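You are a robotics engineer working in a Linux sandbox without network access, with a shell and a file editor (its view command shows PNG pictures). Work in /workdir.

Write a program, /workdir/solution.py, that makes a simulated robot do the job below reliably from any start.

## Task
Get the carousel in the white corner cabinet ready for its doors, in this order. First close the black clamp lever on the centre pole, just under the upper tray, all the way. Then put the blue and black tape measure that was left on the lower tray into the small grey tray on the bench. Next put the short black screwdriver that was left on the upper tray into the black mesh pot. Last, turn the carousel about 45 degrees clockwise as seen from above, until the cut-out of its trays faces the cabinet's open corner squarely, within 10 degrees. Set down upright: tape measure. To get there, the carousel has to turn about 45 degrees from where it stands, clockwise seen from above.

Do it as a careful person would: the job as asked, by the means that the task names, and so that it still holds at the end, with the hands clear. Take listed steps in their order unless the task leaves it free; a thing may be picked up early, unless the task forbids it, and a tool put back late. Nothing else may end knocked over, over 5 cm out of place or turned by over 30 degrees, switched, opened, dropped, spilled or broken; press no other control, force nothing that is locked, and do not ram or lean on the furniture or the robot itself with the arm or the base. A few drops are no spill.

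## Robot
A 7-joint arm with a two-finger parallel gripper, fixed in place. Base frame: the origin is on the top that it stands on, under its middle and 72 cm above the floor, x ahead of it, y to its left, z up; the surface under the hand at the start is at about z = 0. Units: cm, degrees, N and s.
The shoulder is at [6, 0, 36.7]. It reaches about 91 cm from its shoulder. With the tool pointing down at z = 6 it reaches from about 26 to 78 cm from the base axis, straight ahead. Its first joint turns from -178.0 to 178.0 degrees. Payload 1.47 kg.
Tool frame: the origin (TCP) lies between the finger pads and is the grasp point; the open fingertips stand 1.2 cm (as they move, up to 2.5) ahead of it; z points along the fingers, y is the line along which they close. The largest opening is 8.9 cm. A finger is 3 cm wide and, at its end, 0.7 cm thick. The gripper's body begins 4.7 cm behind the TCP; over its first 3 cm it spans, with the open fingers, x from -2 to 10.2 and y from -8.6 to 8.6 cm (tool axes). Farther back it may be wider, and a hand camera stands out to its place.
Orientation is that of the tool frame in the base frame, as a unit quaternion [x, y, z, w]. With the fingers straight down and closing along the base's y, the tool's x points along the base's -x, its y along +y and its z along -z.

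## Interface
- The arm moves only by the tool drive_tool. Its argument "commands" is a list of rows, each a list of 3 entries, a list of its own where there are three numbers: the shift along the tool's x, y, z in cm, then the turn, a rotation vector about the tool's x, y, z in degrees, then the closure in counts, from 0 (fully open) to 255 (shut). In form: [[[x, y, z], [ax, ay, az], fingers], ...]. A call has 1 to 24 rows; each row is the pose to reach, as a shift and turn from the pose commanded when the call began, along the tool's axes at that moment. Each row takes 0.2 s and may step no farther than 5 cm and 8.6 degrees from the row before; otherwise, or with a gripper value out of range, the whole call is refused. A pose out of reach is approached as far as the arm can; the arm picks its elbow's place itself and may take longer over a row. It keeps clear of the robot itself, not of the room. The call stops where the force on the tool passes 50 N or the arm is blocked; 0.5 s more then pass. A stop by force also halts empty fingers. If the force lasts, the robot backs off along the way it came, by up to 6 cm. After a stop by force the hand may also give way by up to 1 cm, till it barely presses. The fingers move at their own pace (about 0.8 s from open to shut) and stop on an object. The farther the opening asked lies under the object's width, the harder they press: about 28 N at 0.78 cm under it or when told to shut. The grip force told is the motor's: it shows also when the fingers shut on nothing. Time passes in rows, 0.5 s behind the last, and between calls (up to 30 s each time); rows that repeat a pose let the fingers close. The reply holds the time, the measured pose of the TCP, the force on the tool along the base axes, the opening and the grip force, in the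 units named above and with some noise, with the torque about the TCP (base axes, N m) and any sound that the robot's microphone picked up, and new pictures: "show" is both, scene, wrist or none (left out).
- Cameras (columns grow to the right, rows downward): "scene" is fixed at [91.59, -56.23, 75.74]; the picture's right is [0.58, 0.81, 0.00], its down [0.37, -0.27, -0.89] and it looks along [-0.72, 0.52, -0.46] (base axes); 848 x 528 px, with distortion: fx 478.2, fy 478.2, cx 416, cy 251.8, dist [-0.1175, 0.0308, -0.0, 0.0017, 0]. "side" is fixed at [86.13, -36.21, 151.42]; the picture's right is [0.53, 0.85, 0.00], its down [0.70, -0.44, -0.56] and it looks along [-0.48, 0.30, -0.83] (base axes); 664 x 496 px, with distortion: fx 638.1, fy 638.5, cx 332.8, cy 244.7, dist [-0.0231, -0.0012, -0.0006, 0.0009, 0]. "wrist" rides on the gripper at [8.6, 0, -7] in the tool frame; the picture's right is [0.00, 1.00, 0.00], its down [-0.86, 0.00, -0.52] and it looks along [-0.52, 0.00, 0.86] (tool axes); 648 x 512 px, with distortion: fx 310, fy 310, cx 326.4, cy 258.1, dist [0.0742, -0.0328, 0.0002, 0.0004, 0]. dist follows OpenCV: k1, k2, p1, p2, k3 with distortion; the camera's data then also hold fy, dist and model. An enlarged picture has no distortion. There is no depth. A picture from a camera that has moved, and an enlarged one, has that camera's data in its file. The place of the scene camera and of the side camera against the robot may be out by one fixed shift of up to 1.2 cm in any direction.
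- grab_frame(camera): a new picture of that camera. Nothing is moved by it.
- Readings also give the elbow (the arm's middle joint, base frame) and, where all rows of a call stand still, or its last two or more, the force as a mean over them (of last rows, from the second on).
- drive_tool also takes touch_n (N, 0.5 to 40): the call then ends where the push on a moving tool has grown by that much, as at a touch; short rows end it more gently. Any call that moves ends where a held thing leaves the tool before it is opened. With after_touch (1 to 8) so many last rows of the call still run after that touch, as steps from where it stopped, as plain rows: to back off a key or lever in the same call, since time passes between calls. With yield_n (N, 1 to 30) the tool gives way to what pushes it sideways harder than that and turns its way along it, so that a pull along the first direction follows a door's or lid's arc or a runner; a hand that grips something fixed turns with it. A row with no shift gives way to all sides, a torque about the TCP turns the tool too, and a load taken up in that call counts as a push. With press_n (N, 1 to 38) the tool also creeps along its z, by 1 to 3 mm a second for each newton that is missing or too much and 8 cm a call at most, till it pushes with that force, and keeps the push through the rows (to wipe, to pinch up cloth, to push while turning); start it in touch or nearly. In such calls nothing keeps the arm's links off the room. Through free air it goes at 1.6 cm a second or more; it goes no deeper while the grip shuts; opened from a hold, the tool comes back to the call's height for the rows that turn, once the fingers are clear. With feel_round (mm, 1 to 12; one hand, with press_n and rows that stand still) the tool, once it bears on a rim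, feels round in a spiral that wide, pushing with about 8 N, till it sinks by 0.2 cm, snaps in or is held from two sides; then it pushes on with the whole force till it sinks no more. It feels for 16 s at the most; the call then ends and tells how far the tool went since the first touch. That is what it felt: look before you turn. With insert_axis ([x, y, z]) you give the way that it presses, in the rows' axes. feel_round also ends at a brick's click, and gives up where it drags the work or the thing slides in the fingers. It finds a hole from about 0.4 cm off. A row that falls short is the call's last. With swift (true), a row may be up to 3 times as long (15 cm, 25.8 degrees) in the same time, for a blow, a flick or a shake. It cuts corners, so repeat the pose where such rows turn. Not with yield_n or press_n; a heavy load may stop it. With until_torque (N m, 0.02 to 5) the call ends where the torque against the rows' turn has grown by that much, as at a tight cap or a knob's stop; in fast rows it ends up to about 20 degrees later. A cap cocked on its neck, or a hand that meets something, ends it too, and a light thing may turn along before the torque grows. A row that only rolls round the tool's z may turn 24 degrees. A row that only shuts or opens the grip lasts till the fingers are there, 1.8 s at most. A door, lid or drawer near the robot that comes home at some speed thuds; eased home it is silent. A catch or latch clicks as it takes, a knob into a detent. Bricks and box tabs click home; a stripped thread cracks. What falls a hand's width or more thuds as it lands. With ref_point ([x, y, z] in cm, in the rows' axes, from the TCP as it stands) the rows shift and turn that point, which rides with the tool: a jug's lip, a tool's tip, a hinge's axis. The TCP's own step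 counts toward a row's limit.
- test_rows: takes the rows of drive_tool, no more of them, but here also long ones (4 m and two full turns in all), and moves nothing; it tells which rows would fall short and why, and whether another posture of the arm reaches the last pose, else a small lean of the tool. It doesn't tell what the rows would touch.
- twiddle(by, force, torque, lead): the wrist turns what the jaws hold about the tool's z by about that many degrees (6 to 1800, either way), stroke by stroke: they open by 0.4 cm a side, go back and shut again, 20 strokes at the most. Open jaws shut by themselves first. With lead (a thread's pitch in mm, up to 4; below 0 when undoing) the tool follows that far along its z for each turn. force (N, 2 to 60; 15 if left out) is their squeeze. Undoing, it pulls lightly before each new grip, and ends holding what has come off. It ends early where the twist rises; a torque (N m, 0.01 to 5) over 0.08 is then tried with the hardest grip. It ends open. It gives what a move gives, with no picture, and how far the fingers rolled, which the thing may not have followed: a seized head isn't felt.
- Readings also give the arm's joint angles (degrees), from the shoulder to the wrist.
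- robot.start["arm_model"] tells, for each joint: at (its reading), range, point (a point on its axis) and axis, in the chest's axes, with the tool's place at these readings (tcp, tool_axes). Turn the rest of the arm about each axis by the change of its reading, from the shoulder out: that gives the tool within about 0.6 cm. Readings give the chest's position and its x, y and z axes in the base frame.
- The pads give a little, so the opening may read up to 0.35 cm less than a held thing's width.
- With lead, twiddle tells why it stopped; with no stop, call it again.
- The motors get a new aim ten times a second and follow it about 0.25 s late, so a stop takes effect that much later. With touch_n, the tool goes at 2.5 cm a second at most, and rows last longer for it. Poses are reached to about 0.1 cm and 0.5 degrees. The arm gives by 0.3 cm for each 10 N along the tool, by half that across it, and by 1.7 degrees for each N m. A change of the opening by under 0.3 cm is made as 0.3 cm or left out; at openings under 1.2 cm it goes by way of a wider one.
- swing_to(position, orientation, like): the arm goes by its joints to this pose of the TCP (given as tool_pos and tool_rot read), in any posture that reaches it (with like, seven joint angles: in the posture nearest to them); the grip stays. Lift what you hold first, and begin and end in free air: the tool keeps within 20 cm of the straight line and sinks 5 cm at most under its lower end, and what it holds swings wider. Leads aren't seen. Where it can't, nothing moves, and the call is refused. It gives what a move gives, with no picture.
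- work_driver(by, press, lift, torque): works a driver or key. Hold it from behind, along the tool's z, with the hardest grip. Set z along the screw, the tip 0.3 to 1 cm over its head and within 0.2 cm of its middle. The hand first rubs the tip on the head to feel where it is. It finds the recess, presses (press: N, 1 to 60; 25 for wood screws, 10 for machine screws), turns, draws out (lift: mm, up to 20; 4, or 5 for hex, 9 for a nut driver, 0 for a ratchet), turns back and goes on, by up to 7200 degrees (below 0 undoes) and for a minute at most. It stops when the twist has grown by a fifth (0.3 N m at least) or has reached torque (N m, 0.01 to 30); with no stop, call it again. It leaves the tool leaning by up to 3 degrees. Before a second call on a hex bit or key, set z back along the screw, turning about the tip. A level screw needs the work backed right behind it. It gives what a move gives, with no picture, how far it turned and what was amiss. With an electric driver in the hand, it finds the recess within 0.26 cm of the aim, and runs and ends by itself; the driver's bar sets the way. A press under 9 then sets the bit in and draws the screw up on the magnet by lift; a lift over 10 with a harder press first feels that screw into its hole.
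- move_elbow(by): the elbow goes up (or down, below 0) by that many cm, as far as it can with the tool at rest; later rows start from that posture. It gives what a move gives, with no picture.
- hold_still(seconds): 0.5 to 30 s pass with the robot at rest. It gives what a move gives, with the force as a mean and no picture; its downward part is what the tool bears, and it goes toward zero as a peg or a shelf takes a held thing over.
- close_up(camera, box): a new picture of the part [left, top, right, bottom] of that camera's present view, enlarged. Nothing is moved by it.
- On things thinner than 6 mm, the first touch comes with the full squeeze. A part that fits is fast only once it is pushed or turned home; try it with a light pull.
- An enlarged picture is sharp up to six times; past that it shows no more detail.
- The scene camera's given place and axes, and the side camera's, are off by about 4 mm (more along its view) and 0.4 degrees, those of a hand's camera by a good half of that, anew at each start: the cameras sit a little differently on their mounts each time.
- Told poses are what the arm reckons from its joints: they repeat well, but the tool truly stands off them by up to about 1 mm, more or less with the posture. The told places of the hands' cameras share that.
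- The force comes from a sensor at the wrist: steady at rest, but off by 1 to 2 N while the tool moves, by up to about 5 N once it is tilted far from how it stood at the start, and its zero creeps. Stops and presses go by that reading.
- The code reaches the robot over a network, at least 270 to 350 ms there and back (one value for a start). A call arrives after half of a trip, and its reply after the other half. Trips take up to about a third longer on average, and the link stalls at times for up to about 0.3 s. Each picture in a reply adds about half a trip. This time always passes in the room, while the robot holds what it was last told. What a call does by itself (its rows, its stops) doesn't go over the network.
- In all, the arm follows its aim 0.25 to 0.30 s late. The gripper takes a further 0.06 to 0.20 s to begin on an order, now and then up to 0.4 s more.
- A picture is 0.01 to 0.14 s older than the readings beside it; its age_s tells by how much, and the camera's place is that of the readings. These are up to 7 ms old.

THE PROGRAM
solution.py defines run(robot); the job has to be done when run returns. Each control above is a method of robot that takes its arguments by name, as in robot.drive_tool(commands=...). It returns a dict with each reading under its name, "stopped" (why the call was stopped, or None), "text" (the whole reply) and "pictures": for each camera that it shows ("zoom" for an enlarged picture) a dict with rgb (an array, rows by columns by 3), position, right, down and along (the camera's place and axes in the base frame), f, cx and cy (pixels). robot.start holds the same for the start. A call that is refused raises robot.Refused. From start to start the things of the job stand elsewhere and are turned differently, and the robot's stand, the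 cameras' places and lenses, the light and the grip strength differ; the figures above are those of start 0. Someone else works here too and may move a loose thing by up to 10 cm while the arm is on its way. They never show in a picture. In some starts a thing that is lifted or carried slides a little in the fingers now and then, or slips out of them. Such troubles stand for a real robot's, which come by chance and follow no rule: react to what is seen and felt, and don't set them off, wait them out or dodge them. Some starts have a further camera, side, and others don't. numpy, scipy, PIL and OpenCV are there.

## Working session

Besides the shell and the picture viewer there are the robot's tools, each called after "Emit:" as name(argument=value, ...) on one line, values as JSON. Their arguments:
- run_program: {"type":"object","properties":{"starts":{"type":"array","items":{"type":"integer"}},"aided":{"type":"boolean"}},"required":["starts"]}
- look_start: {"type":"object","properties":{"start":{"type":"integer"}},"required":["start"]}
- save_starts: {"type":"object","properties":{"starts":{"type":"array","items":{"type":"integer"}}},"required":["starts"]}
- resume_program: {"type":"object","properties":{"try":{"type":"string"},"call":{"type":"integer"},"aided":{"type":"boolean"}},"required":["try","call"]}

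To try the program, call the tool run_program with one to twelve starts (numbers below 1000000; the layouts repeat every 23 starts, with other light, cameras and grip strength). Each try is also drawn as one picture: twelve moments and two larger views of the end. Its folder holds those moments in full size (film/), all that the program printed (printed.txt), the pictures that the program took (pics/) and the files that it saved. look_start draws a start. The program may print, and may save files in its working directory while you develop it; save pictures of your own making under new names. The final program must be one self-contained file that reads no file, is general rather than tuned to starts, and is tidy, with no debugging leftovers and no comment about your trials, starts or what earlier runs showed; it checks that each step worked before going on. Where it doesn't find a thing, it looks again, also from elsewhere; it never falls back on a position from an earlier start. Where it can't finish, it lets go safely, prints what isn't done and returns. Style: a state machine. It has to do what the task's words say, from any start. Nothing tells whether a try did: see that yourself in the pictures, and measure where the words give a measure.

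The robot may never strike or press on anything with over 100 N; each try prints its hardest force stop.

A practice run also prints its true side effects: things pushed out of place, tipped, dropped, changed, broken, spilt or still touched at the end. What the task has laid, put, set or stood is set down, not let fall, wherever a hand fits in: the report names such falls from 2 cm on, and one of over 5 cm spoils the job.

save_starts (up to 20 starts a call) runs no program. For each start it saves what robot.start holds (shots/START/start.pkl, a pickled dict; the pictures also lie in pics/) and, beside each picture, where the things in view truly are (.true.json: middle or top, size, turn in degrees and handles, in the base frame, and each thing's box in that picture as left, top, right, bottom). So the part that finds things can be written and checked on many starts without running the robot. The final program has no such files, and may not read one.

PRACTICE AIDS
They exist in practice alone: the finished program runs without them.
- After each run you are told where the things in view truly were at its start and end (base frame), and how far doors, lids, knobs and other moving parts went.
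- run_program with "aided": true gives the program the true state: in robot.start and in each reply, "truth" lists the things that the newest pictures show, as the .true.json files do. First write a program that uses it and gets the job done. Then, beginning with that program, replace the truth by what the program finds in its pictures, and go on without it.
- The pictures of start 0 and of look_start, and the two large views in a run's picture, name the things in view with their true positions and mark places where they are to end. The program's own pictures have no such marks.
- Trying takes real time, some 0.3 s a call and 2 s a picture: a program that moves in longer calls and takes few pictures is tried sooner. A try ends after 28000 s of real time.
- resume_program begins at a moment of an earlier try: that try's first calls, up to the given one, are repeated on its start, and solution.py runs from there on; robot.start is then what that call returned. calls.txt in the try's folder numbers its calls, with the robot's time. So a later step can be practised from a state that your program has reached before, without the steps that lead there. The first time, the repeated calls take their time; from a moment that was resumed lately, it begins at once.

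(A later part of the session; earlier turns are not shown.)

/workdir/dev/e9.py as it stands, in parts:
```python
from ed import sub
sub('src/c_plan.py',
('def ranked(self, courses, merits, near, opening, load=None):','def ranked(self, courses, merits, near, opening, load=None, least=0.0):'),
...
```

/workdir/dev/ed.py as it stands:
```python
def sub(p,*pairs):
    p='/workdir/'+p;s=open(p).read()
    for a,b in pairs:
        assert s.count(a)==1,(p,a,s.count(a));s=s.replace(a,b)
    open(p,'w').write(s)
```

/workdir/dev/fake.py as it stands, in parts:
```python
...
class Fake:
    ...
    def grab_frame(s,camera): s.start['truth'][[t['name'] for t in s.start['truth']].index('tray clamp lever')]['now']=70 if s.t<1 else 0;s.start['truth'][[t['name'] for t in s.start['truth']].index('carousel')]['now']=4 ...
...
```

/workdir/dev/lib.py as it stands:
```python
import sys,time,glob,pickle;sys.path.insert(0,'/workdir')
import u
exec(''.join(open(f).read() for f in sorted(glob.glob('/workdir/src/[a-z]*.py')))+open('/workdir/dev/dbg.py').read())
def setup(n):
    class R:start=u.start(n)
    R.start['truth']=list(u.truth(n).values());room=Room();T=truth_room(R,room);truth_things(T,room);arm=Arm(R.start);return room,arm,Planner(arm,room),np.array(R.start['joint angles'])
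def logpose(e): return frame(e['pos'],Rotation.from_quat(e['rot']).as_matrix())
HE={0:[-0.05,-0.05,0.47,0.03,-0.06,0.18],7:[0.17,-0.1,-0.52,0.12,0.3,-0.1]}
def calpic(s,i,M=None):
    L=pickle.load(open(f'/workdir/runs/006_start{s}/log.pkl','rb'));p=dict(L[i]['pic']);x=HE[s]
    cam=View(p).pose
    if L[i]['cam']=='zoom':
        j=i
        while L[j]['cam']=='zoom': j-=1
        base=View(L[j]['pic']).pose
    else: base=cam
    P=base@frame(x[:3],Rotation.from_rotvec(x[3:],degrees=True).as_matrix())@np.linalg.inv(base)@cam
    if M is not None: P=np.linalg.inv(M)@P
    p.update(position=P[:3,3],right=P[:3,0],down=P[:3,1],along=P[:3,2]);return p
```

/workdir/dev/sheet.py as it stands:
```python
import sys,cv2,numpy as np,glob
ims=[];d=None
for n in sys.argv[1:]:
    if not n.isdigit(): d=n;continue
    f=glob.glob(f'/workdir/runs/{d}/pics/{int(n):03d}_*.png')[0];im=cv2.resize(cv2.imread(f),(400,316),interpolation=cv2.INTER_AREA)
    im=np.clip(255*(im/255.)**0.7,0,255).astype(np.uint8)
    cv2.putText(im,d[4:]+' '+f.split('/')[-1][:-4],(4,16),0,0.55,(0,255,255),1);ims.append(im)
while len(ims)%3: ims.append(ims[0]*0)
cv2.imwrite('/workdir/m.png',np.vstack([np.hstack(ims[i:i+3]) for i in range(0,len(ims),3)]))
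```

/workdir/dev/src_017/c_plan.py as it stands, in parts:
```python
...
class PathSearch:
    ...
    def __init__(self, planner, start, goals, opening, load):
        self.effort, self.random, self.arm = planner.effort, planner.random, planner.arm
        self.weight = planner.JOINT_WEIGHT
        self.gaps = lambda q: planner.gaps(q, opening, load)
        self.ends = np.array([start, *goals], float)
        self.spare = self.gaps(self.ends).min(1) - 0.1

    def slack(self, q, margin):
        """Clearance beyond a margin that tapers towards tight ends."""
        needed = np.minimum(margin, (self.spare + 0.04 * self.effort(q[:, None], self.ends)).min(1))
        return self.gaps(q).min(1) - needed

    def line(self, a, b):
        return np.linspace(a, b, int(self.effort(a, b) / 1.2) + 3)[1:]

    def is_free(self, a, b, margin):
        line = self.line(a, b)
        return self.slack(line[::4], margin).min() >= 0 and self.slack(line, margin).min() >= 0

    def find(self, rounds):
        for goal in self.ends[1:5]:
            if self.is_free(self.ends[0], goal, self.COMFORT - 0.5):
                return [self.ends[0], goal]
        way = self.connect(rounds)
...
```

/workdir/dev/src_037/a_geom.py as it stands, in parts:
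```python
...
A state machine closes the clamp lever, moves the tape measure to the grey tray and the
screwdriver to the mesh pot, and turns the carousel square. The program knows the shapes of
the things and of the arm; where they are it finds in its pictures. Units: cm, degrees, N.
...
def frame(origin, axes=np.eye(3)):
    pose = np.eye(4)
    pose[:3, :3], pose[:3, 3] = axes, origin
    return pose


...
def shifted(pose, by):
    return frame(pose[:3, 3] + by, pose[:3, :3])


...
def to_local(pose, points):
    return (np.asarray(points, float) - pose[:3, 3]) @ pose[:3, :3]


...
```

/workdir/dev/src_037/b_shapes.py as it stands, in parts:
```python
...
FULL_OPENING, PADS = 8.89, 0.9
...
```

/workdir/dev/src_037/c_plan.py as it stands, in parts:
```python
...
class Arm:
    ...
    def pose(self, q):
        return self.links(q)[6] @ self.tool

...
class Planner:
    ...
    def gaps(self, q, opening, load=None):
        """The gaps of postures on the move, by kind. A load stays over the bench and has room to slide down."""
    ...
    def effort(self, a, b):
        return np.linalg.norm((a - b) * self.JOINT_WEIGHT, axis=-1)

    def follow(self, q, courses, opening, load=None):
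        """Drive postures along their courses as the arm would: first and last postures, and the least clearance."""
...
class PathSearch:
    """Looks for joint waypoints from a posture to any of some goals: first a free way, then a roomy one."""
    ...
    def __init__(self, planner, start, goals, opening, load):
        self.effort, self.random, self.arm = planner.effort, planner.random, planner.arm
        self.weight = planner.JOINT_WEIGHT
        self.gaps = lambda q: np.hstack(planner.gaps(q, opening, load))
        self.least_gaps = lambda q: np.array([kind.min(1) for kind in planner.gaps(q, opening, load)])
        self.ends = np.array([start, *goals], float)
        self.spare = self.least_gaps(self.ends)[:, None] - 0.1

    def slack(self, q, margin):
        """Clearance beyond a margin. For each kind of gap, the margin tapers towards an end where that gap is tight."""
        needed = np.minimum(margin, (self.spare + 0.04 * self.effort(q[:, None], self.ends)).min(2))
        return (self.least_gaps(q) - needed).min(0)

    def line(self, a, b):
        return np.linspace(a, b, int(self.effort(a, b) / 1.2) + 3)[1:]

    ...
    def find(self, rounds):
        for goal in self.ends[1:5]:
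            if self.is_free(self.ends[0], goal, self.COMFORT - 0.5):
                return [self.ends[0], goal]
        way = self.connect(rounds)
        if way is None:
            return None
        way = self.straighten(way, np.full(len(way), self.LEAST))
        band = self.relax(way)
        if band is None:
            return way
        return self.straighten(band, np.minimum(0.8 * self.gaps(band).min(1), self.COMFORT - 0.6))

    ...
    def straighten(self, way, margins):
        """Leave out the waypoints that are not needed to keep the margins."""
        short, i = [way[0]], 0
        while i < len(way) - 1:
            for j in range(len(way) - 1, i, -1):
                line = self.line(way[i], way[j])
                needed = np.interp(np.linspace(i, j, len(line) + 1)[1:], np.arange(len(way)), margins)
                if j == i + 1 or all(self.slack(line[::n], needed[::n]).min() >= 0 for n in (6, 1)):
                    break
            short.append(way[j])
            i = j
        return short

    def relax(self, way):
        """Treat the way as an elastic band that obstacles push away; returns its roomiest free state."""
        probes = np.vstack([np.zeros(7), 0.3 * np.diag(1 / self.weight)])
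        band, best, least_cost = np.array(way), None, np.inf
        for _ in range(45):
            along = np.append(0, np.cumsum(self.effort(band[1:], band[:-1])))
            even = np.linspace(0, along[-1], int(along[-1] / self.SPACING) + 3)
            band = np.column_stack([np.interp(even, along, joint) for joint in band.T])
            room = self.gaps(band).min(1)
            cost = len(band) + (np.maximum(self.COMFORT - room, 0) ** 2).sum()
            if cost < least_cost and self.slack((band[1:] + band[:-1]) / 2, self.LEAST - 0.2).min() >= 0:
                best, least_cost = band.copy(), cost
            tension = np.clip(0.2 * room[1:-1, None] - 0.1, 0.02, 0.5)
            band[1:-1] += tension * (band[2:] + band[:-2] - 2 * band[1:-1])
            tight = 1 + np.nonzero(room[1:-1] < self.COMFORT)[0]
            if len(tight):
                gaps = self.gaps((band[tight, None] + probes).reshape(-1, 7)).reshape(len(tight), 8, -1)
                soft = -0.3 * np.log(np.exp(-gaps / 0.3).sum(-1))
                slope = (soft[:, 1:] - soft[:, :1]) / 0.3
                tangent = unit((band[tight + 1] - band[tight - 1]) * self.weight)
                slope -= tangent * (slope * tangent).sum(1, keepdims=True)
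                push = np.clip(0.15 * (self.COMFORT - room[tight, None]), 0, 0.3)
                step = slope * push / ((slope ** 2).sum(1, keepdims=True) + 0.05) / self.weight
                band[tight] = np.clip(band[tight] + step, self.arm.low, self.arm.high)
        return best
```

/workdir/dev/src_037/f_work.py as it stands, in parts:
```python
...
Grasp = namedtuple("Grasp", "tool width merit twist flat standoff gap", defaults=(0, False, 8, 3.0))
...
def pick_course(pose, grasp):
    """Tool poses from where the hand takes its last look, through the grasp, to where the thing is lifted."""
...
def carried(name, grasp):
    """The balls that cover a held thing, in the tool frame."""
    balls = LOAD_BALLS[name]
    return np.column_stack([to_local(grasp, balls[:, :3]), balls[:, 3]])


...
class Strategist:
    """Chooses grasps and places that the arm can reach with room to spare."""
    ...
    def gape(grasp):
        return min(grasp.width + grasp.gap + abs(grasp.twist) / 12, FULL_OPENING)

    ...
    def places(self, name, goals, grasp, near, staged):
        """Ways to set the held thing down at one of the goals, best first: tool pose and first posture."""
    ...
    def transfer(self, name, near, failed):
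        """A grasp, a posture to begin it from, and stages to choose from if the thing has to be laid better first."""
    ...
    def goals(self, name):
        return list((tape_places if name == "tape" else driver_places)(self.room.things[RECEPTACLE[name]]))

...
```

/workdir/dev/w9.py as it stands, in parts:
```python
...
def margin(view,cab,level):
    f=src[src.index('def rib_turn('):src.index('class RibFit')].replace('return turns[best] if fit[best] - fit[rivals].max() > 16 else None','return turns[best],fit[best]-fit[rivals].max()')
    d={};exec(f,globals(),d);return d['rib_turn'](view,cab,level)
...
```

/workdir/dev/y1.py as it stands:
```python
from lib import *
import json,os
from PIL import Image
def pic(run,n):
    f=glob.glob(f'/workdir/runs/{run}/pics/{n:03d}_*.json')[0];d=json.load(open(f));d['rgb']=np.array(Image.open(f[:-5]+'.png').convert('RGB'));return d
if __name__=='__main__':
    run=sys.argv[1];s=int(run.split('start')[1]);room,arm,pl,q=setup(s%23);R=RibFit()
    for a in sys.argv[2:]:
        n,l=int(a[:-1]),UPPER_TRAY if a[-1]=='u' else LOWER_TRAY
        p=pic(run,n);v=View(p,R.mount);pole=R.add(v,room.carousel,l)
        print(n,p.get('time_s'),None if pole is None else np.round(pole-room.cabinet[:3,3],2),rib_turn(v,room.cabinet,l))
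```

```bash
cd /workdir && cat > dev/probe.py <<'EOF'
def run(robot):
    s=robot.start
    P=frame(s['tool_pos'],Rotation.from_quat(s['tool_rot']).as_matrix())
    T={}
    for c in ('wrist','scene'):
        T.update({t['name']:t for t in robot.grab_frame(camera=c)['truth']})
    t=T['tape measure'];print('tool',s['tool_pos'],s['tool_rot'],'q',s['joint angles'],'F',s['contact_force'],'w',s['grip_width'],'in tool',to_local(P,t['centre']).round(2),t['centre'],t['yaw'],t.get('tilt'),T.get('carousel',{}).get('now'))
EOF
cat src/a_geom.py dev/probe.py > solution.py
```

```text
(no output)
```

Emit:
resume_program(try="037_start155", call=58, aided=true)

```text
start 155: the program ran to its end; ended at 102 s after 2 calls; force stops 0; side effects: tape is still touched; picture: runs/038_start155/film.png
truly, at the start (base frame, cm): tray clamp lever middle [21.2, 55.9, 30.8], turned to 70.0 degrees (shut 0.0, open 70.0); tape measure middle [18.3, 42.6, 12.7], turned 90.0 degrees; grey fittings tray top [40.8, -38.2, 0.3], turned -93.0 degrees; stubby screwdriver middle [32.1, 40.2, 42.6], turned -35.0 degrees; pen pot middle [18.7, -30.3, 4.9], turned 86.0 degrees; carousel middle [25.9, 64.3, 16.2], turned to 45.0 degrees (shut 0.0, open 360.0); upper left door holder middle [31.2, 41.2, 82.1], turned to 18.0 degrees (shut 0.0, open 19.0)
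truly, at the end (base frame, cm): tray clamp lever middle [24.9, 59.2, 31.4], turned to 0.1 degrees (shut 0.0, open 70.0); tape measure middle [18.3, 42.6, 15.9], turned 88.0 degrees; grey fittings tray top [40.8, -38.2, 0.3], turned -93.0 degrees; stubby screwdriver middle [32.1, 40.2, 42.6], turned -35.0 degrees; pen pot middle [18.7, -30.3, 4.9], turned 86.0 degrees; carousel middle [25.9, 64.3, 16.2], turned to 45.0 degrees (shut 0.0, open 360.0); lower left door holder middle [31.2, 41.2, 5.4], turned to 18.0 degrees (shut 0.0, open 19.0); screwdriver bit holder middle [15.3, 12.6, 2.1], turned to 0.0 degrees (shut 0.0, open 360.0); upper carousel tray middle [25.1, 65.4, 40.0], slid to -7.0 (shut 0.0, open 12.0); screwdriver forward button middle [19.4, 9.5, 4.3], slid to -0.0 (shut 0.0, open 0.3); screwdriver reverse button middle [21.1, 8.2, 4.3], slid to -0.0 (shut 0.0, open 0.3); lower right door holder middle [49.3, 59.3, 5.4], turned to 18.0 degrees (shut 0.0, open 19.0); cordless screwdriver middle [23.0, 6.8, 2.1], turned 53.0 degrees; hex key middle [43.1, 19.1, 0.3], turned -25.0 degrees; screwdriver battery middle [29.0, 2.2, 2.1], turned 53.0 degrees
truly, parts that move: tray clamp lever turns from 0 (shut) to 70 (open) degrees: 70 at the start, 0.1 to 70 on the way, 0.1 at the end; carousel turns from 0 (shut) to 360 (open) degrees: 45 at the start, 45 to 45 on the way, 45 at the end; upper left door holder turns from 0 (shut) to 19 (open) degrees: 18 at the start, 18 to 18 on the way, 18 at the end; upper right door holder turns from 0 (shut) to 19 (open) degrees: 18 at the start, 18 to 18 on the way, 18 at the end; upper carousel tray slides from 0 (shut) to 120 (open) mm: -70 at the start, -70 to -70 on the way, -70 at the end; screwdriver reverse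 button slides from 0 (shut) to 3 (open) mm: -0 at the start, -0 to -0 on the way, -0 at the end; screwdriver forward button slides from 0 (shut) to 3 (open) mm: -0 at the start, -0 to -0 on the way, -0 at the end; screwdriver bit holder turns from 0 (shut) to 360 (open) degrees: 0 at the start, 0 to 0 on the way, 0 at the end
tool [18.21, 41.74, 17.0] [0.625, 0.599, 0.361, -0.347] q [-43.1, 97.1, 64.7, 154.3, -156.8, 35.8, 48.9] F [-1.3, 0.4, -3.7] w 3.2 in tool [-0.52  0.06  1.3 ] [18.3, 42.6, 15.9] 88.0 0 45.0
```

Emit:
resume_program(try="037_start155", call=60, aided=true)

```text
start 155: the program ran to its end; ended at 108 s after 2 calls; force stops 0; side effects: tape is still touched; picture: runs/039_start155/film.png
truly, at the start (base frame, cm): tray clamp lever middle [21.2, 55.9, 30.8], turned to 70.0 degrees (shut 0.0, open 70.0); tape measure middle [18.3, 42.6, 12.7], turned 90.0 degrees; grey fittings tray top [40.8, -38.2, 0.3], turned -93.0 degrees; stubby screwdriver middle [32.1, 40.2, 42.6], turned -35.0 degrees; pen pot middle [18.7, -30.3, 4.9], turned 86.0 degrees; carousel middle [25.9, 64.3, 16.2], turned to 45.0 degrees (shut 0.0, open 360.0); upper left door holder middle [31.2, 41.2, 82.1], turned to 18.0 degrees (shut 0.0, open 19.0)
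truly, at the end (base frame, cm): tray clamp lever middle [24.9, 59.2, 31.4], turned to 0.1 degrees (shut 0.0, open 70.0); tape measure middle [26.9, 39.8, 15.0], turned 73.0 degrees; grey fittings tray top [40.8, -38.2, 0.3], turned -93.0 degrees; stubby screwdriver middle [32.1, 40.2, 42.6], turned -35.0 degrees; pen pot middle [18.7, -30.3, 4.9], turned 86.0 degrees; carousel middle [25.9, 64.3, 16.2], turned to 45.0 degrees (shut 0.0, open 360.0); lower left door holder middle [31.2, 41.2, 5.4], turned to 18.0 degrees (shut 0.0, open 19.0); hex key middle [43.1, 19.1, 0.3], turned -25.0 degrees; screwdriver bit holder middle [15.3, 12.6, 2.1], turned to 0.0 degrees (shut 0.0, open 360.0); lower right door holder middle [49.3, 59.3, 5.4], turned to 18.0 degrees (shut 0.0, open 19.0); screwdriver forward button middle [19.4, 9.5, 4.3], slid to -0.0 (shut 0.0, open 0.3); screwdriver reverse button middle [21.1, 8.2, 4.3], slid to -0.0 (shut 0.0, open 0.3); cordless screwdriver middle [23.0, 6.8, 2.1], turned 53.0 degrees; upper carousel tray middle [25.1, 65.4, 40.0], slid to -7.0 (shut 0.0, open 12.0); screwdriver battery middle [29.0, 2.2, 2.1], turned 53.0 degrees
truly, parts that move: tray clamp lever turns from 0 (shut) to 70 (open) degrees: 70 at the start, 0.1 to 70 on the way, 0.1 at the end; carousel turns from 0 (shut) to 360 (open) degrees: 45 at the start, 45 to 45 on the way, 45 at the end; upper left door holder turns from 0 (shut) to 19 (open) degrees: 18 at the start, 18 to 18 on the way, 18 at the end; lower left door holder turns from 0 (shut) to 19 (open) degrees: 18 at the start, 18 to 18 on the way, 18 at the end; screwdriver bit holder turns from 0 (shut) to 360 (open) degrees: 0 at the start, 0 to 0 on the way, 0 at the end; upper carousel tray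 slides from 0 (shut) to 120 (open) mm: -70 at the start, -70 to -70 on the way, -70 at the end; screwdriver forward button slides from 0 (shut) to 3 (open) mm: -0 at the start, -0 to -0 on the way, -0 at the end; screwdriver reverse button slides from 0 (shut) to 3 (open) mm: -0 at the start, -0 to -0 on the way, -0 at the end
tool [26.8, 39.02, 16.15] [0.741, 0.486, 0.327, -0.329] q [-51.2, 95.4, 67.3, 152.1, -147.3, 37.0, 55.5] F [-1.1, -0.2, -3.2] w 3.2 in tool [-0.5   0.05  1.3 ] [26.9, 39.8, 15.0] 73.0 11 45.0
```

Emit:
resume_program(try="037_start155", call=62, aided=true)

```text
start 155: the program ran to its end; ended at 111 s after 2 calls; force stops 0; side effects: tape is still touched; picture: runs/040_start155/film.png
truly, at the start (base frame, cm): tray clamp lever middle [21.2, 55.9, 30.8], turned to 70.0 degrees (shut 0.0, open 70.0); tape measure middle [18.3, 42.6, 12.7], turned 90.0 degrees; grey fittings tray top [40.8, -38.2, 0.3], turned -93.0 degrees; stubby screwdriver middle [32.1, 40.2, 42.6], turned -35.0 degrees; pen pot middle [18.7, -30.3, 4.9], turned 86.0 degrees; carousel middle [25.9, 64.3, 16.2], turned to 45.0 degrees (shut 0.0, open 360.0); upper left door holder middle [31.2, 41.2, 82.1], turned to 18.0 degrees (shut 0.0, open 19.0)
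truly, at the end (base frame, cm): tray clamp lever middle [27.6, 57.8, 31.4], turned to 0.1 degrees (shut 0.0, open 70.0); tape measure middle [34.8, 35.5, 14.5], turned 58.0 degrees; grey fittings tray top [40.8, -38.2, 0.3], turned -93.0 degrees; stubby screwdriver middle [45.2, 47.6, 42.6], turned 4.0 degrees; pen pot middle [18.7, -30.3, 4.9], turned 86.0 degrees; carousel middle [25.2, 62.3, 16.2], turned to 84.4 degrees (shut 0.0, open 360.0); lower left door holder middle [43.9, 47.8, 5.4], turned to 18.0 degrees (shut 0.0, open 19.0); hex key middle [43.1, 19.1, 0.3], turned -25.0 degrees; screwdriver forward button middle [19.4, 9.5, 4.3], slid to -0.0 (shut 0.0, open 0.3); screwdriver reverse button middle [21.1, 8.2, 4.3], slid to -0.0 (shut 0.0, open 0.3); screwdriver bit holder middle [15.3, 12.6, 2.1], turned to 0.0 degrees (shut 0.0, open 360.0); cordless screwdriver middle [23.0, 6.8, 2.1], turned 53.0 degrees; screwdriver battery middle [29.0, 2.2, 2.1], turned 53.0 degrees; upper carousel tray middle [23.8, 62.6, 40.0], slid to -7.0 (shut 0.0, open 12.0); lower right door holder middle [46.4, 73.3, 5.4], turned to 18.0 degrees (shut 0.0, open 19.0)
truly, parts that move: tray clamp lever turns from 0 (shut) to 70 (open) degrees: 70 at the start, 0.1 to 70 on the way, 0.1 at the end; carousel turns from 0 (shut) to 360 (open) degrees: 45 at the start, 45 to 84.4 on the way, 84.4 at the end; upper left door holder turns from 0 (shut) to 19 (open) degrees: 18 at the start, 18 to 18 on the way, 18 at the end; lower left door holder turns from 0 (shut) to 19 (open) degrees: 18 at the start, 18 to 18 on the way, 18 at the end; screwdriver bit holder turns from 0 (shut) to 360 (open) degrees: 0 at the start, 0 to 0 on the way, 0 at the end; upper carousel tray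 slides from 0 (shut) to 120 (open) mm: -70 at the start, -70 to -70 on the way, -70 at the end; screwdriver forward button slides from 0 (shut) to 3 (open) mm: -0 at the start, -0 to -0 on the way, -0 at the end; screwdriver reverse button slides from 0 (shut) to 3 (open) mm: -0 at the start, -0 to -0 on the way, -0 at the end
tool [34.67, 34.8, 15.7] [0.835, 0.349, 0.289, -0.312] q [-58.3, 92.6, 70.7, 149.5, -137.0, 38.3, 63.1] F [-0.7, -0.9, -2.9] w 3.2 in tool [-0.48  0.09  1.31] [34.8, 35.5, 14.5] 58.0 23 82.2
```

Emit:
resume_program(try="037_start155", call=65, aided=true)

```text
start 155: the program ran to its end; ended at 116 s after 2 calls; force stops 0; side effects: tape tipped; tape is still touched; carousel is still touched; picture: runs/041_start155/film.png
truly, at the start (base frame, cm): tray clamp lever middle [21.2, 55.9, 30.8], turned to 70.0 degrees (shut 0.0, open 70.0); tape measure middle [18.3, 42.6, 12.7], turned 90.0 degrees; grey fittings tray top [40.8, -38.2, 0.3], turned -93.0 degrees; stubby screwdriver middle [32.1, 40.2, 42.6], turned -35.0 degrees; pen pot middle [18.7, -30.3, 4.9], turned 86.0 degrees; carousel middle [25.9, 64.3, 16.2], turned to 45.0 degrees (shut 0.0, open 360.0); upper left door holder middle [31.2, 41.2, 82.1], turned to 18.0 degrees (shut 0.0, open 19.0)
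truly, at the end (base frame, cm): tray clamp lever middle [27.7, 57.8, 31.4], turned to 0.1 degrees (shut 0.0, open 70.0); tape measure middle [43.1, 28.1, 15.3], turned 40.0 degrees; grey fittings tray top [40.8, -38.2, 0.3], turned -93.0 degrees; stubby screwdriver middle [45.6, 48.0, 42.6], turned 5.0 degrees; pen pot middle [18.7, -30.3, 4.9], turned 86.0 degrees; carousel middle [25.1, 62.3, 16.2], turned to 85.8 degrees (shut 0.0, open 360.0); hex key middle [43.1, 19.1, 0.3], turned -25.0 degrees; lower left door holder middle [44.2, 48.2, 5.4], turned to 18.0 degrees (shut 0.0, open 19.0); screwdriver reverse button middle [21.1, 8.2, 4.3], slid to -0.0 (shut 0.0, open 0.3); screwdriver forward button middle [19.4, 9.5, 4.3], slid to -0.0 (shut 0.0, open 0.3); cordless screwdriver middle [23.0, 6.8, 2.1], turned 53.0 degrees; screwdriver battery middle [29.0, 2.2, 2.1], turned 53.0 degrees; screwdriver bit holder middle [15.3, 12.6, 2.1], turned to 0.0 degrees (shut 0.0, open 360.0); padded batten middle [77.8, 13.5, 2.3], turned -44.0 degrees; padded batten middle [53.4, -10.9, 2.3], turned -46.0 degrees
truly, parts that move: tray clamp lever turns from 0 (shut) to 70 (open) degrees: 70 at the start, 0.1 to 70 on the way, 0.1 at the end; carousel turns from 0 (shut) to 360 (open) degrees: 45 at the start, 45 to 86.2 on the way, 85.8 at the end; upper left door holder turns from 0 (shut) to 19 (open) degrees: 18 at the start, 18 to 18 on the way, 18 at the end; lower left door holder turns from 0 (shut) to 19 (open) degrees: 18 at the start, 18 to 18 on the way, 18 at the end; screwdriver bit holder turns from 0 (shut) to 360 (open) degrees: 0 at the start, 0 to 0 on the way, 0 at the end; upper carousel tray slides from 0 (shut) to 120 (open) mm: -70 at the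 start, -70 to -70 on the way, -70 at the end; screwdriver forward button slides from 0 (shut) to 3 (open) mm: -0 at the start, -0 to -0 on the way, -0 at the end; screwdriver reverse button slides from 0 (shut) to 3 (open) mm: -0 at the start, -0 to -0 on the way, -0 at the end
tool [42.98, 27.42, 16.43] [0.912, 0.124, 0.226, -0.319] q [-68.6, 89.4, 74.7, 146.1, -121.2, 37.6, 73.2] F [-13.7, 26.9, -0.2] w 3.2 in tool [-0.4   0.12  1.26] [43.1, 28.1, 15.3] 40.0 40 85.8
```

```bash
cd /workdir && cat src/[a-h]*.py > solution.py && cd dev && OMP_NUM_THREADS=1 python3 y1.py 037_start155 1u 6u 8u 11u 23l 25l 52l 54l 128u 203u; cd .. && python3 dev/sheet.py 037_start155 6 8 23 25 52 54
```

```text
1 None [-0.07 -0.04  0.  ] 44.5
6 None [-0.07  0.02  0.  ] 44.5
8 None [ 0.03 -0.03  0.  ] 45.0
11 None [0.01 0.03 0.  ] 44.5
23 None [0.   0.02 0.  ] 44.25
25 None [-0.    0.01  0.  ] 44.25
52 None [-0.01  0.    0.  ] 45.0
54 None [-0.01  0.    0.  ] 45.0
128 None None None
203 None [-0.  0.  0.] 92.0
```

View /workdir/m.png

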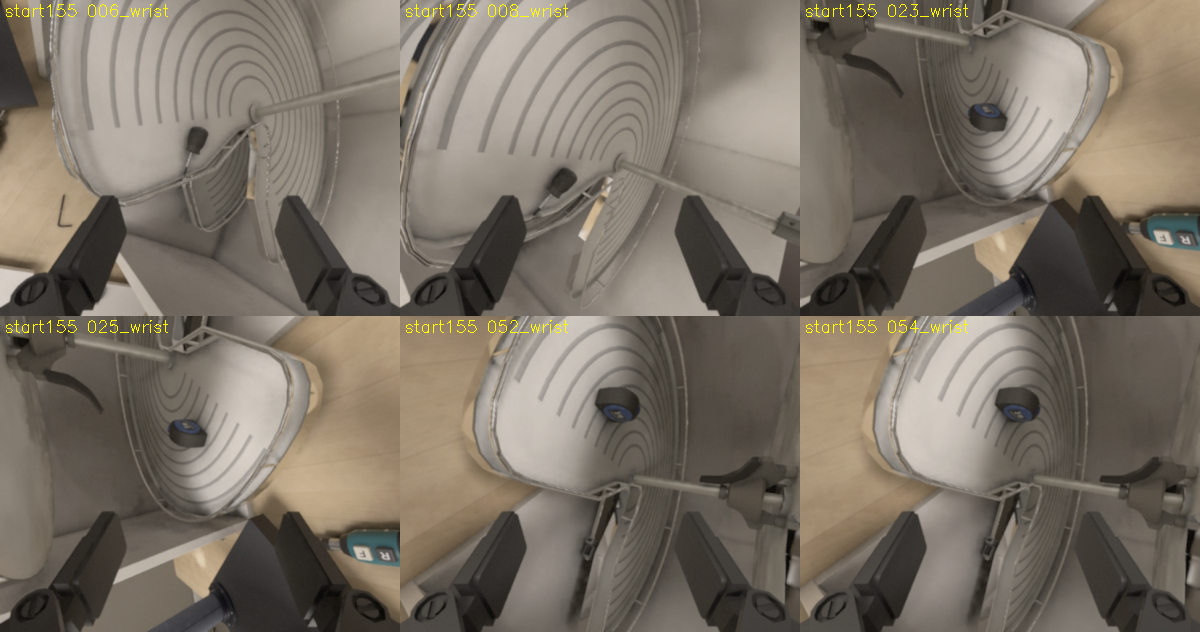

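```bash
cd /workdir/dev && cat > z1.py <<'EOF'
from lib import *
np.set_printoptions(linewidth=200,precision=2,suppress=True)
room,arm,pl,q0=setup(155%23);room.lever_opening=0
Q=np.array([[-43.1, 97.1, 64.7, 154.3, -156.8, 35.8, 48.9],[-51.2, 95.4, 67.3, 152.1, -147.3, 37.0, 55.5],[-58.3, 92.6, 70.7, 149.5, -137.0, 38.3, 63.1],[-68.6, 89.4, 74.7, 146.1, -121.2, 37.6, 73.2]])
tape=room.things.pop('tape');P=arm.pose(Q[0])[0]
g=np.linalg.inv(shifted(tape,3.2*Z))@P
load=carried('tape',g)
print(room.turn,room.cabinet[:3,3])
L=np.vstack([np.linspace(a,b,5)[:-1] for a,b in zip(Q,Q[1:])]+[Q[-1:]])
for q,k,p in zip(L,np.array([k.min(1) for k in pl.gaps(L,3.2,load)]).T,arm.pose(L)): print(q,p[:3,3],k)
S=Strategist(pl);gr=Grasp(g,3.2,0)
ways=S.places('tape',S.goals('tape'),gr,Q[0],False)
ps=PathSearch(pl,Q[0],[f for _,f in ways],3.2,load);print(ps.spare[:,0].T)
for seed in range(6):
    pl.random=ps.random=np.random.default_rng(seed)
    w=ps.find(120)
    if w is None: print(None);continue
    LL=np.vstack([ps.line(a,b) for a,b in zip(w,w[1:])]);print(len(w),ps.least_gaps(LL).min(1))
EOF
OMP_NUM_THREADS=1 python3 z1.py
```

```text
45.0 [28.3 62.2  0. ]
[ -43.1   97.1   64.7  154.3 -156.8   35.8   48.9] [18.32 41.74 16.97] [ 3.5   3.15  6.05 -6.46  0.95 53.68]
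[ -45.12   96.67   65.35  153.75 -154.43   36.1    50.55] [20.5  41.21 16.72] [ 3.28  2.77  5.67 -5.95  0.57 54.84]
[ -47.15   96.25   66.    153.2  -152.05   36.4    52.2 ] [22.64 40.58 16.49] [ 3.07  2.41  5.31 -5.45  0.21 55.91]
[ -49.18   95.83   66.65  152.65 -149.68   36.7    53.85] [24.74 39.83 16.28] [ 2.87  2.09  4.99 -4.96 -0.11 56.87]
[ -51.2   95.4   67.3  152.1 -147.3   37.    55.5] [26.8  38.99 16.09] [ 2.7   1.79  4.69 -4.49 -0.41 57.73]
[ -52.98   94.7    68.15  151.45 -144.73   37.33   57.4 ] [28.86 38.07 15.93] [ 2.48  1.51  4.41 -3.75 -0.69 58.53]
[ -54.75   94.     69.    150.8  -142.15   37.65   59.3 ] [30.85 37.06 15.8 ] [ 2.3   1.28  4.18 -3.03 -0.92 59.23]
[ -56.52   93.3    69.85  150.15 -139.57   37.97   61.2 ] [32.79 35.96 15.71] [ 2.16  0.44  3.99 -2.33 -1.11 59.82]
[ -58.3   92.6   70.7  149.5 -137.    38.3   63.1] [34.67 34.77 15.65] [ 2.15 -1.25  3.85 -1.65 -1.69 60.31]
[ -60.88   91.8    71.7   148.65 -133.05   38.12   65.62] [36.91 33.1  15.74] [ 2.28 -1.85  3.85 -1.   -1.85 60.71]
[ -63.45   91.     72.7   147.8  -129.1    37.95   68.15] [39.04 31.31 15.89] [ 2.77 -1.17  3.93 -0.38 -1.17 60.96]
[ -66.02   90.2    73.7   146.95 -125.15   37.77   70.67] [41.07 29.42 16.11] [ 3.67 -0.11  4.11  0.2  -0.29 61.05]
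[ -68.6   89.4   74.7  146.1 -121.2   37.6   73.2] [42.97 27.43 16.4 ] [ 4.99  1.19  4.37  0.74  1.53 60.99]
[[ 3.4   3.05  5.95 -6.56  0.85 53.58]
 [ 7.79  4.9   2.7  15.65  2.9  11.9 ]
 [ 9.54  4.9   2.7  45.3   2.9  11.9 ]
 [11.88  4.9   2.7  54.84  2.9  11.9 ]
 [10.72  4.9   2.7  57.37  2.9  11.9 ]
 [11.17  4.9   2.7   2.09  2.9  10.65]
 [13.24  4.9   2.7  13.22  2.9  10.65]
 [11.28  4.9   2.7  19.61  2.9  10.65]
 [ 2.08  4.9   2.7  16.59  2.9  11.9 ]
 [ 4.07  4.9   2.7  34.38  2.9  11.9 ]
 [ 8.34  4.9   2.7  19.14  2.9  10.65]
 [ 8.05  4.75  2.7  26.03  2.67 10.68]
 [ 8.9   4.75  2.7   0.51  2.67 10.68]]
13 [ 0.93 -0.49  1.08 -6.32 -1.67 12.  ]
10 [ 1.53  0.69  0.64 -6.26 -0.43 12.  ]
14 [ 1.66  0.81  2.08 -5.72  0.15 12.  ]
15 [ 2.45  0.66  0.65 -6.2   0.46 12.  ]
4 [ 1.55  1.21  2.8  -6.14  0.81 10.78]
14 [ 1.39  0.83  1.63 -5.96  0.16 12.  ]
```

```bash
cd /workdir/dev && cat g8.py; cat dbg.py | head -80; cat run.py; cat ed.py
```

```text
import os
from lib import *
from multiprocessing import Pool
cv2.setNumThreads(1)
def one(a):
    n,name=a
    room,arm,pl,q0=setup(n);room.lever_opening=0;S=Strategist(pl);t0=time.time()
    if name=='driver': room.things['tape']=room.things['bin']@frame(3.65*Z)
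    P=room.things[name];c=np.linalg.inv(room.cabinet)@P;o='%2d %s (%.0f %.0f) yaw %4.0f '%(n,name,c[0,3],c[1,3],bearing(c[:3,0]))
    for k in range(3):
        try: g,first,st=S.transfer(name,q0,[])
        except Setback as e: o+=' FAIL';break
        T=pick_course(room.things[name],g)[3];room_=pl.hand_clearance(np.array(pick_course(room.things[name],g)[:4]),S.gape(g)).min()
        last=arm.reach(pick_course(room.things[name],g)[-1],first)[0][0]
        P=room.things.pop(name);w=S.places(name,st or S.goals(name),g,last,bool(st));goal=w[0][0]@np.linalg.inv(g.tool)
        o+='| w%.0f tw%d lean %.0f cam%+d gap %.1f -> tool %.0f '%(g.width,g.twist,np.degrees(np.arccos(-T[2,2])),np.sign(T[2,0]),room_,np.degrees(np.arccos(-w[0][0][2,2])))
        if not st:
            o+='gap %.2f tip %.1f'%(pl.hand_clearance(w[0][0],g.width+RELEASE_GAP[name]),to_base(goal,4.8*X)[2]);break
        o+='STAGED';room.things[name]=goal
    return o+' %.1fs'%(time.time()-t0)
if __name__=='__main__':
    for r in Pool(2).imap(one,[(n,k) for k in sys.argv[1:] for n in eval(os.environ.get("N","range(23)"))]): print(r,flush=True)

import pickle,time
def truth_room(robot,room):
    T={t['name']:t for t in robot.start['truth']}
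    C=T['carousel'];P=np.array(C['pivot'][:2]);h=np.array(C['handles'])[:,:2].mean(0)-P
    room.cabinet=flat_frame(P[0],P[1],round((bearing(h)-C['now'])/45)*45);room.turn=C['now']
    return T
class Tap:
    """logs every call"""
    def __init__(s,robot,verbose=True): s.r=robot;s.start=robot.start;s.Refused=robot.Refused;s.log=[];s.moves=[];s.verbose=verbose;s.tag='';s.n=0;s.hard=None;s.last=robot.start
    def __getattr__(s,n):
        f=getattr(s.r,n)
        def g(**k):
            s.n+=1
            try: r=f(**k)
            except s.Refused as e: print('  #%d REFUSED'%s.n,n,e); raise
            if s.verbose:
                if n=='swing_to': s.say('  #%d swing'%s.n,r['t'],np.round(k['like']).astype(int).tolist(),'dev %.1f'%np.abs(np.array(r['joint angles'])-k['like']).max(),r['tool_pos'],r['grip_width'],r['contact_force'],r['stopped'] or '',[l for l in r['text'].split('\n') if 'hear' in l] or '')
                elif n in('drive_tool','hold_still'): s.say('  #%d'%s.n,n[:5],r['t'],len(k.get('commands',[])),r['tool_pos'],'F',r['contact_force'],'w',r['grip_width'],r['grasp_force'],(r['stopped'] or '')[:60],[l for l in r['text'].split('\n') if 'sound' in l or 'hear' in l] or '')
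            h=r.get('hardest press of base, trunk or arm so far')
            if h and h!=s.hard: s.hard=h;print('  !!! HARD PRESS',h)
            if 'tool_pos' in r: s.moves.append((s.n,n,k,{a:b for a,b in r.items() if a not in('pictures','truth')}))
            for c,p in r.get('pictures',{}).items():
                s.log.append(dict(tag=s.tag,cam=c,n=s.n,pic=p,truth=r.get('truth'),q=s.last['joint angles'],pos=s.last['tool_pos'],rot=s.last['tool_rot'],w=s.last['grip_width']) if hasattr(s,'last') else dict(tag=s.tag,cam=c,n=s.n,pic=p,truth=r.get('truth')))
            if 'tool_pos' in r: s.last=r
            return r
        return g
    def say(s,*a): print(*a)
    def save(s): pickle.dump(s.log,open('log.pkl','wb'));pickle.dump(s.moves,open('moves.pkl','wb'))
NAMES={'tape':'tape measure','driver':'stubby screwdriver','pot':'pen pot','bin':'grey fittings tray'}
def truth_pose(t,n):
    if n=='bin': return flat_frame(*t['top'][:2],t['yaw'])
    if n=='pot': return flat_frame(*t['centre'][:2],0)
    if n=='driver': return flat_frame(*t['centre'][:2],t['yaw'],t['centre'][2]-1.7)@DRIVER_REST
    return flat_frame(*t['centre'][:2],t['yaw'],t['centre'][2])
def truth_things(T,room):
    for n,k in NAMES.items():
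        if k in T: room.things[n]=truth_pose(T[k],n)
def _report(eyes,name,pose):
    T={t['name']:t for t in eyes.robot.log[-1]['truth'] or []}
    if pose is None: print('    spot',name,None);return
    o=''
    if NAMES[name] in T:
        t=T[NAMES[name]];TP=truth_pose(t,name);o='err %s yaw %.1f tilt %s'%(np.round((pose[:3,3]-TP[:3,3]),2),wrap(bearing(pose[:3,0])-bearing(TP[:3,0]),180 if name=='bin' else 360),t.get('tilt'))
    print('    spot',name,np.round(pose[:3,3],1),'%.0f'%bearing(pose[:3,0]),'score %.2f'%Finder(name,eyes.view(eyes.robot.log[-1]['pic'])).score(pose),o)
def _wrap(cls,n,after):
    f=getattr(cls,n)
    def g(s,*a,**k):
        if hasattr(s,'robot') and n not in('study_tray','square_up','spot'): s.robot.tag=n+' '+' '.join(x for x in a if isinstance(x,str))
        t=time.process_time();r=f(s,*a,**k);after(s,r,time.process_time()-t,*a);return r
    setattr(cls,n,g)
def _cab(s):
    room=s.room;o='    cab %s yaw %.2f turn %.2f mount %s'%(np.round(room.cabinet[:2,3],2),bearing(room.cabinet[:3,0]),room.turn,np.round(s.ribs.error,2))
    T={t['name']:t for t in s.robot.log[-1]['truth'] or []}
    if 'carousel' in T: o+=' true %s %.1f'%(T['carousel']['pivot'][:2],T['carousel']['now'])
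    print(o)
_wrap(Eyes,'find',lambda s,r,t,n:_report(s,n,r))
_wrap(Eyes,'confirm',lambda s,r,t,n:_report(s,n,r))
_wrap(Eyes,'study_tray',lambda s,r,t,*a:(print('    study',r),_cab(s)))
_wrap(Eyes,'square_up',lambda s,r,t:_cab(s))
_wrap(Eyes,'measure_lever',lambda s,r,t:print('    lever',r))
_wrap(Eyes,'tape_is_in_bin',lambda s,r,t:(print('    in bin',r),_report(s,'tape',s.room.things['tape'])))
_wrap(Eyes,'driver_is_in_pot',lambda s,r,t:print('    in pot',r))
_wrap(Strategist,'transfer',lambda s,r,t,n,q,f:print('    grasp w',r[0].width,'twist',r[0].twist,'flat',r[0].flat,'lean %.0f'%np.degrees(np.arccos(-(s.room.things[n]@r[0].tool)[2,2])),'cam',np.sign((s.room.things[n]@r[0].tool)[2,0]),'staged',bool(r[2]),'%.1fs'%t))
def _inhand(job,r,t,*a):
    T={t['name']:t for t in job.hand.robot.log[-1]['truth'] or []}
def _peek(s,r,t,n):
    T={t['name']:t for t in s.robot.log[-1]['truth'] or []};k=NAMES['tape' if n=='bin' else 'driver']
    if k in T and JOB: 
        d=to_local(s.hand.pose,T[k]['centre'])-np.linalg.inv(JOB[0].grasp.tool)[:3,3]
        print('    inhand',np.round(d,2),'!!! slid' if np.linalg.norm(d)>0.6 else '')
_wrap(Eyes,'peek',_peek)
_wrap(Eyes,'changed_grasp',lambda s,r,t,n,g:print('    changed',None if r is None else np.round(np.hstack(offset(g,r)),1)))
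JOB=[]
def run(robot):
    robot=Tap(robot)
    import io,sys,contextlib,traceback
    buf=io.StringIO()
    try:
        with contextlib.redirect_stdout(buf):
            try: JOB[:]=[Job(robot)];JOB[0].run()
            except Exception: print('CRASH',traceback.format_exc())
    finally:
        robot.save();open('full.txt','w').write(buf.getvalue())
        for l in buf.getvalue().split('\n'):
            if any(k in l for k in ('setback','!!!','Not done','job is done','REFUSED','Error','CRASH')): print(l[:150])
def sub(p,*pairs):
    p='/workdir/'+p;s=open(p).read()
    for a,b in pairs:
        assert s.count(a)==1,(p,a,s.count(a));s=s.replace(a,b)
    open(p,'w').write(s)
```

```bash
cd /workdir/dev && cat > z2.py <<'EOF'
"""collect path problems from logged runs + nominal plans -> probs.pkl"""
from lib import *
from multiprocessing import Pool
cv2.setNumThreads(1)
def one(n):
    out=[]
    for seed in range(2):
        room,arm,pl,q0=setup(n);room.lever_opening=0;S=Strategist(pl);pl.random=np.random.default_rng(seed+10)
        q=q0
        for name in ('tape','driver'):
            for k in range(3):
                try: g,first,st=S.transfer(name,q,[])
                except Setback: break
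                out.append((n,name+' to',dict(room.things),q,[first],S.gape(g),None))
                C=np.array(pick_course(room.things[name],g));last=pl.follow(first[None],C[None],FULL_OPENING)[1][0]
                room.things.pop(name);w=S.places(name,st or S.goals(name),g,last,bool(st))
                if not w: break
                out.append((n,name+' carry',dict(room.things),last,[f for _,f in w],g.width,carried(name,g.tool)))
                room.things[name]=w[0][0]@np.linalg.inv(g.tool);q=w[0][1]
                if not st: break
    return out
if __name__=='__main__':
    P=sum(Pool(2).map(one,range(23),1),[]);pickle.dump(P,open('probs.pkl','wb'));print(len(P))
EOF
cat > z3.py <<'EOF'
from lib import *
from multiprocessing import Pool
np.set_printoptions(linewidth=200,precision=2,suppress=True)
cv2.setNumThreads(1)
P=pickle.load(open('probs.pkl','rb'))
def one(i):
    n,what,things,q,goals,op,load=P[i]
    room,arm,pl,q0=setup(n);room.lever_opening=0;room.things=things
    t=time.time();ps=PathSearch(pl,q,goals,op,load);w=ps.find(120);t=time.time()-t
    if w is None: return i,n,what,None
    L=np.vstack([ps.line(a,b) for a,b in zip(w,w[1:])])
    G=np.array([k.min(1) for k in pl.gaps(L,op,load)]).min(1)
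    return i,n,what,(len(w),t,ps.slack(L,0.5).min(),np.pad(G,(0,6-len(G)),constant_values=9),ps.spare[3,0,0],pl.effort(np.array(w[1:]),np.array(w[:-1])).sum())
if __name__=='__main__':
    R=Pool(2).map(one,range(len(P)),2)
    for i,n,what,r in R:
        if r is None or r[2]<-0.3: print(i,n,what,r)
    for k in ('tape to','tape carry','driver to','driver carry'):
        A=[r for _,_,w,r in R if r and w==k];G=np.array([r[3] for r in A])
        print(k,len(A),'pts %.1f t %.1f effort %.0f'%(np.mean([r[0] for r in A]),np.mean([r[1] for r in A]),np.mean([r[5] for r in A])),'min',G.min(0),'p10',np.percentile(G,10,axis=0),'med',np.median(G,0))
EOF
export OMP_NUM_THREADS=1; time python3 z2.py
```

```text
220
real	4m32.409s
user	8m34.536s
sys	0m3.695s
```

```bash
cd /workdir/dev && export OMP_NUM_THREADS=1; time python3 z3.py
```

```text
160 16 tape to None
192 20 tape to None
tape to 44 pts 8.5 t 4.1 effort 206 min [-1.09 -0.06  1.54  1.64  9.    9.  ] p10 [-0.48  0.26  2.46  2.64  9.    9.  ] med [2.06 1.48 8.24 6.43 9.   9.  ]
tape carry 46 pts 10.0 t 3.5 effort 164 min [ 0.54  0.65  1.16 -2.52  0.44  0.86] p10 [1.24 0.91 2.41 5.03 0.66 5.33] med [ 2.08  1.6   2.8  24.95  0.97 10.93]
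driver to 64 pts 6.0 t 2.4 effort 144 min [0.   0.69 2.15 1.   9.   9.  ] p10 [0.29 0.98 2.4  2.02 9.   9.  ] med [ 1.67  1.61  5.46 14.6   9.    9.  ]
driver carry 64 pts 7.5 t 2.3 effort 131 min [ 0.06 -0.01  3.49  0.96 -0.01  3.53] p10 [0.52 0.88 5.83 1.98 0.77 4.92] med [ 2.13  1.99  7.1  14.    1.   10.33]
real	5m31.637s
user	10m54.215s
sys	0m0.743s
```

```bash
cd /workdir && cat > /tmp/p.py <<'EOF'
import sys;sys.path.insert(0,'dev')
from ed import sub
sub('src/c_plan.py',
('''        self.gaps = lambda q: np.hstack(planner.gaps(q, opening, load))
        self.least_gaps = lambda q: np.array([kind.min(1) for kind in planner.gaps(q, opening, load)])
        self.ends = np.array([start, *goals], float)
        self.spare = self.least_gaps(self.ends)[:, None] - 0.1

    def slack(self, q, margin):
        """Clearance beyond a margin. For each kind of gap, the margin tapers towards an end where that gap is tight."""
        needed = np.minimum(margin, (self.spare + 0.04 * self.effort(q[:, None], self.ends)).min(2))
        return (self.least_gaps(q) - needed).min(0)
''','''        self.gaps = lambda q: planner.gaps(q, opening, load)
        self.ends = np.array([start, *goals], float)
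        self.spare = self.least_gaps(self.ends)[:, None] - 0.1

    def least_gaps(self, q):
        return np.array([kind.min(1) for kind in self.gaps(q)])

    def taper(self, q):
        """For each kind of gap, the most that can be asked of it near an end where it is tight."""
        return (self.spare + 0.04 * self.effort(q[:, None], self.ends)).min(2)

    def slack(self, q, margin):
        """Clearance beyond a margin, which may differ by kind of gap and by posture."""
        return (self.least_gaps(q) - np.minimum(margin, self.taper(q))).min(0)

    def eased_gaps(self, q):
        """All gaps. Each kind is let off what it lacks near a tight end, so that it does not hide the others."""
        let_off = np.maximum(self.LEAST - self.taper(q), 0)
        return np.hstack([kind + off[:, None] for kind, off in zip(self.gaps(q), let_off)])
'''),
('''        way = self.straighten(way, np.full(len(way), self.LEAST))''','''        way = self.straighten(way, np.full((1, len(way)), self.LEAST))'''),
('''        return self.straighten(band, np.minimum(0.8 * self.gaps(band).min(1), self.COMFORT - 0.6))''',
 '''        return self.straighten(band, np.clip(0.7 * self.least_gaps(band), self.LEAST, self.COMFORT - 0.8))'''),
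('''        """Leave out the waypoints that are not needed to keep the margins."""''',
 '''        """Leave out the waypoints that are not needed to keep the margins, given by kind and by waypoint."""'''),
('''                needed = np.interp(np.linspace(i, j, len(line) + 1)[1:], np.arange(len(way)), margins)
                if j == i + 1 or all(self.slack(line[::n], needed[::n]).min() >= 0 for n in (6, 1)):''',
'''                needed = margins[:, np.linspace(i, j, len(line) + 1)[1:].round().astype(int)]
                if j == i + 1 or all(self.slack(line[::n], needed[:, ::n]).min() >= 0 for n in (6, 1)):'''),
('''            room = self.gaps(band).min(1)
''','''            room = self.eased_gaps(band).min(1)
'''),
('''            if cost < least_cost and self.slack((band[1:] + band[:-1]) / 2, self.LEAST - 0.2).min() >= 0:''',
 '''            passed = np.vstack([band, (band[1:] + band[:-1]) / 2])
            if cost < least_cost and self.slack(passed, self.LEAST - 0.2).min() >= 0:'''),
('''self.gaps((band[tight, None] + probes)''','''self.eased_gaps((band[tight, None] + probes)'''))
EOF
python3 /tmp/p.py && cd dev && sed -i 's/range(6)/range(10)/' z1.py && export OMP_NUM_THREADS=1 && python3 z1.py | tail -10 && time python3 z3.py
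```

```text
15 [ 1.42  1.48  1.53 -6.24  0.95 12.  ]
14 [ 2.09  1.6   2.09 -6.24  0.96 12.  ]
11 [ 1.79  1.8   1.62 -6.05  0.82 12.  ]
13 [ 2.4   1.41  1.19 -6.21  0.76 12.  ]
5 [ 2.63  1.59  2.8  -6.18  0.97 10.78]
14 [ 1.34  1.07  1.37 -6.08  0.48 12.  ]
5 [ 2.45  2.01  2.8  -6.28  0.97 10.78]
13 [ 1.87  1.21  2.72 -5.89  0.97 12.  ]
13 [ 1.82  1.81  2.8  -6.27  1.08 12.  ]
13 [ 2.37  1.5   1.7  -6.24  0.96 12.  ]
160 16 tape to None
192 20 tape to None
tape to 44 pts 7.7 t 4.1 effort 205 min [-1.11 -0.06  1.54  1.64  9.    9.  ] p10 [-0.48  0.26  2.33  2.64  9.    9.  ] med [1.8  1.42 8.24 6.43 9.   9.  ]
tape carry 46 pts 8.7 t 3.4 effort 163 min [ 0.54  0.65  1.17 -2.65  0.44  0.86] p10 [1.23 0.91 2.38 5.2  0.66 5.33] med [ 1.97  1.58  2.8  25.1   0.97 10.93]
driver to 64 pts 5.4 t 2.4 effort 143 min [0.   0.69 1.87 1.   9.   9.  ] p10 [0.29 1.06 2.29 2.02 9.   9.  ] med [ 1.63  1.57  5.46 14.61  9.    9.  ]
driver carry 64 pts 6.8 t 2.3 effort 131 min [ 0.06 -0.09  3.5   0.96 -0.09  3.53] p10 [0.52 0.91 5.69 1.98 0.77 4.92] med [ 2.06  1.81  7.1  13.89  0.98 10.33]
real	5m25.980s
user	10m42.859s
sys	0m0.467s
```

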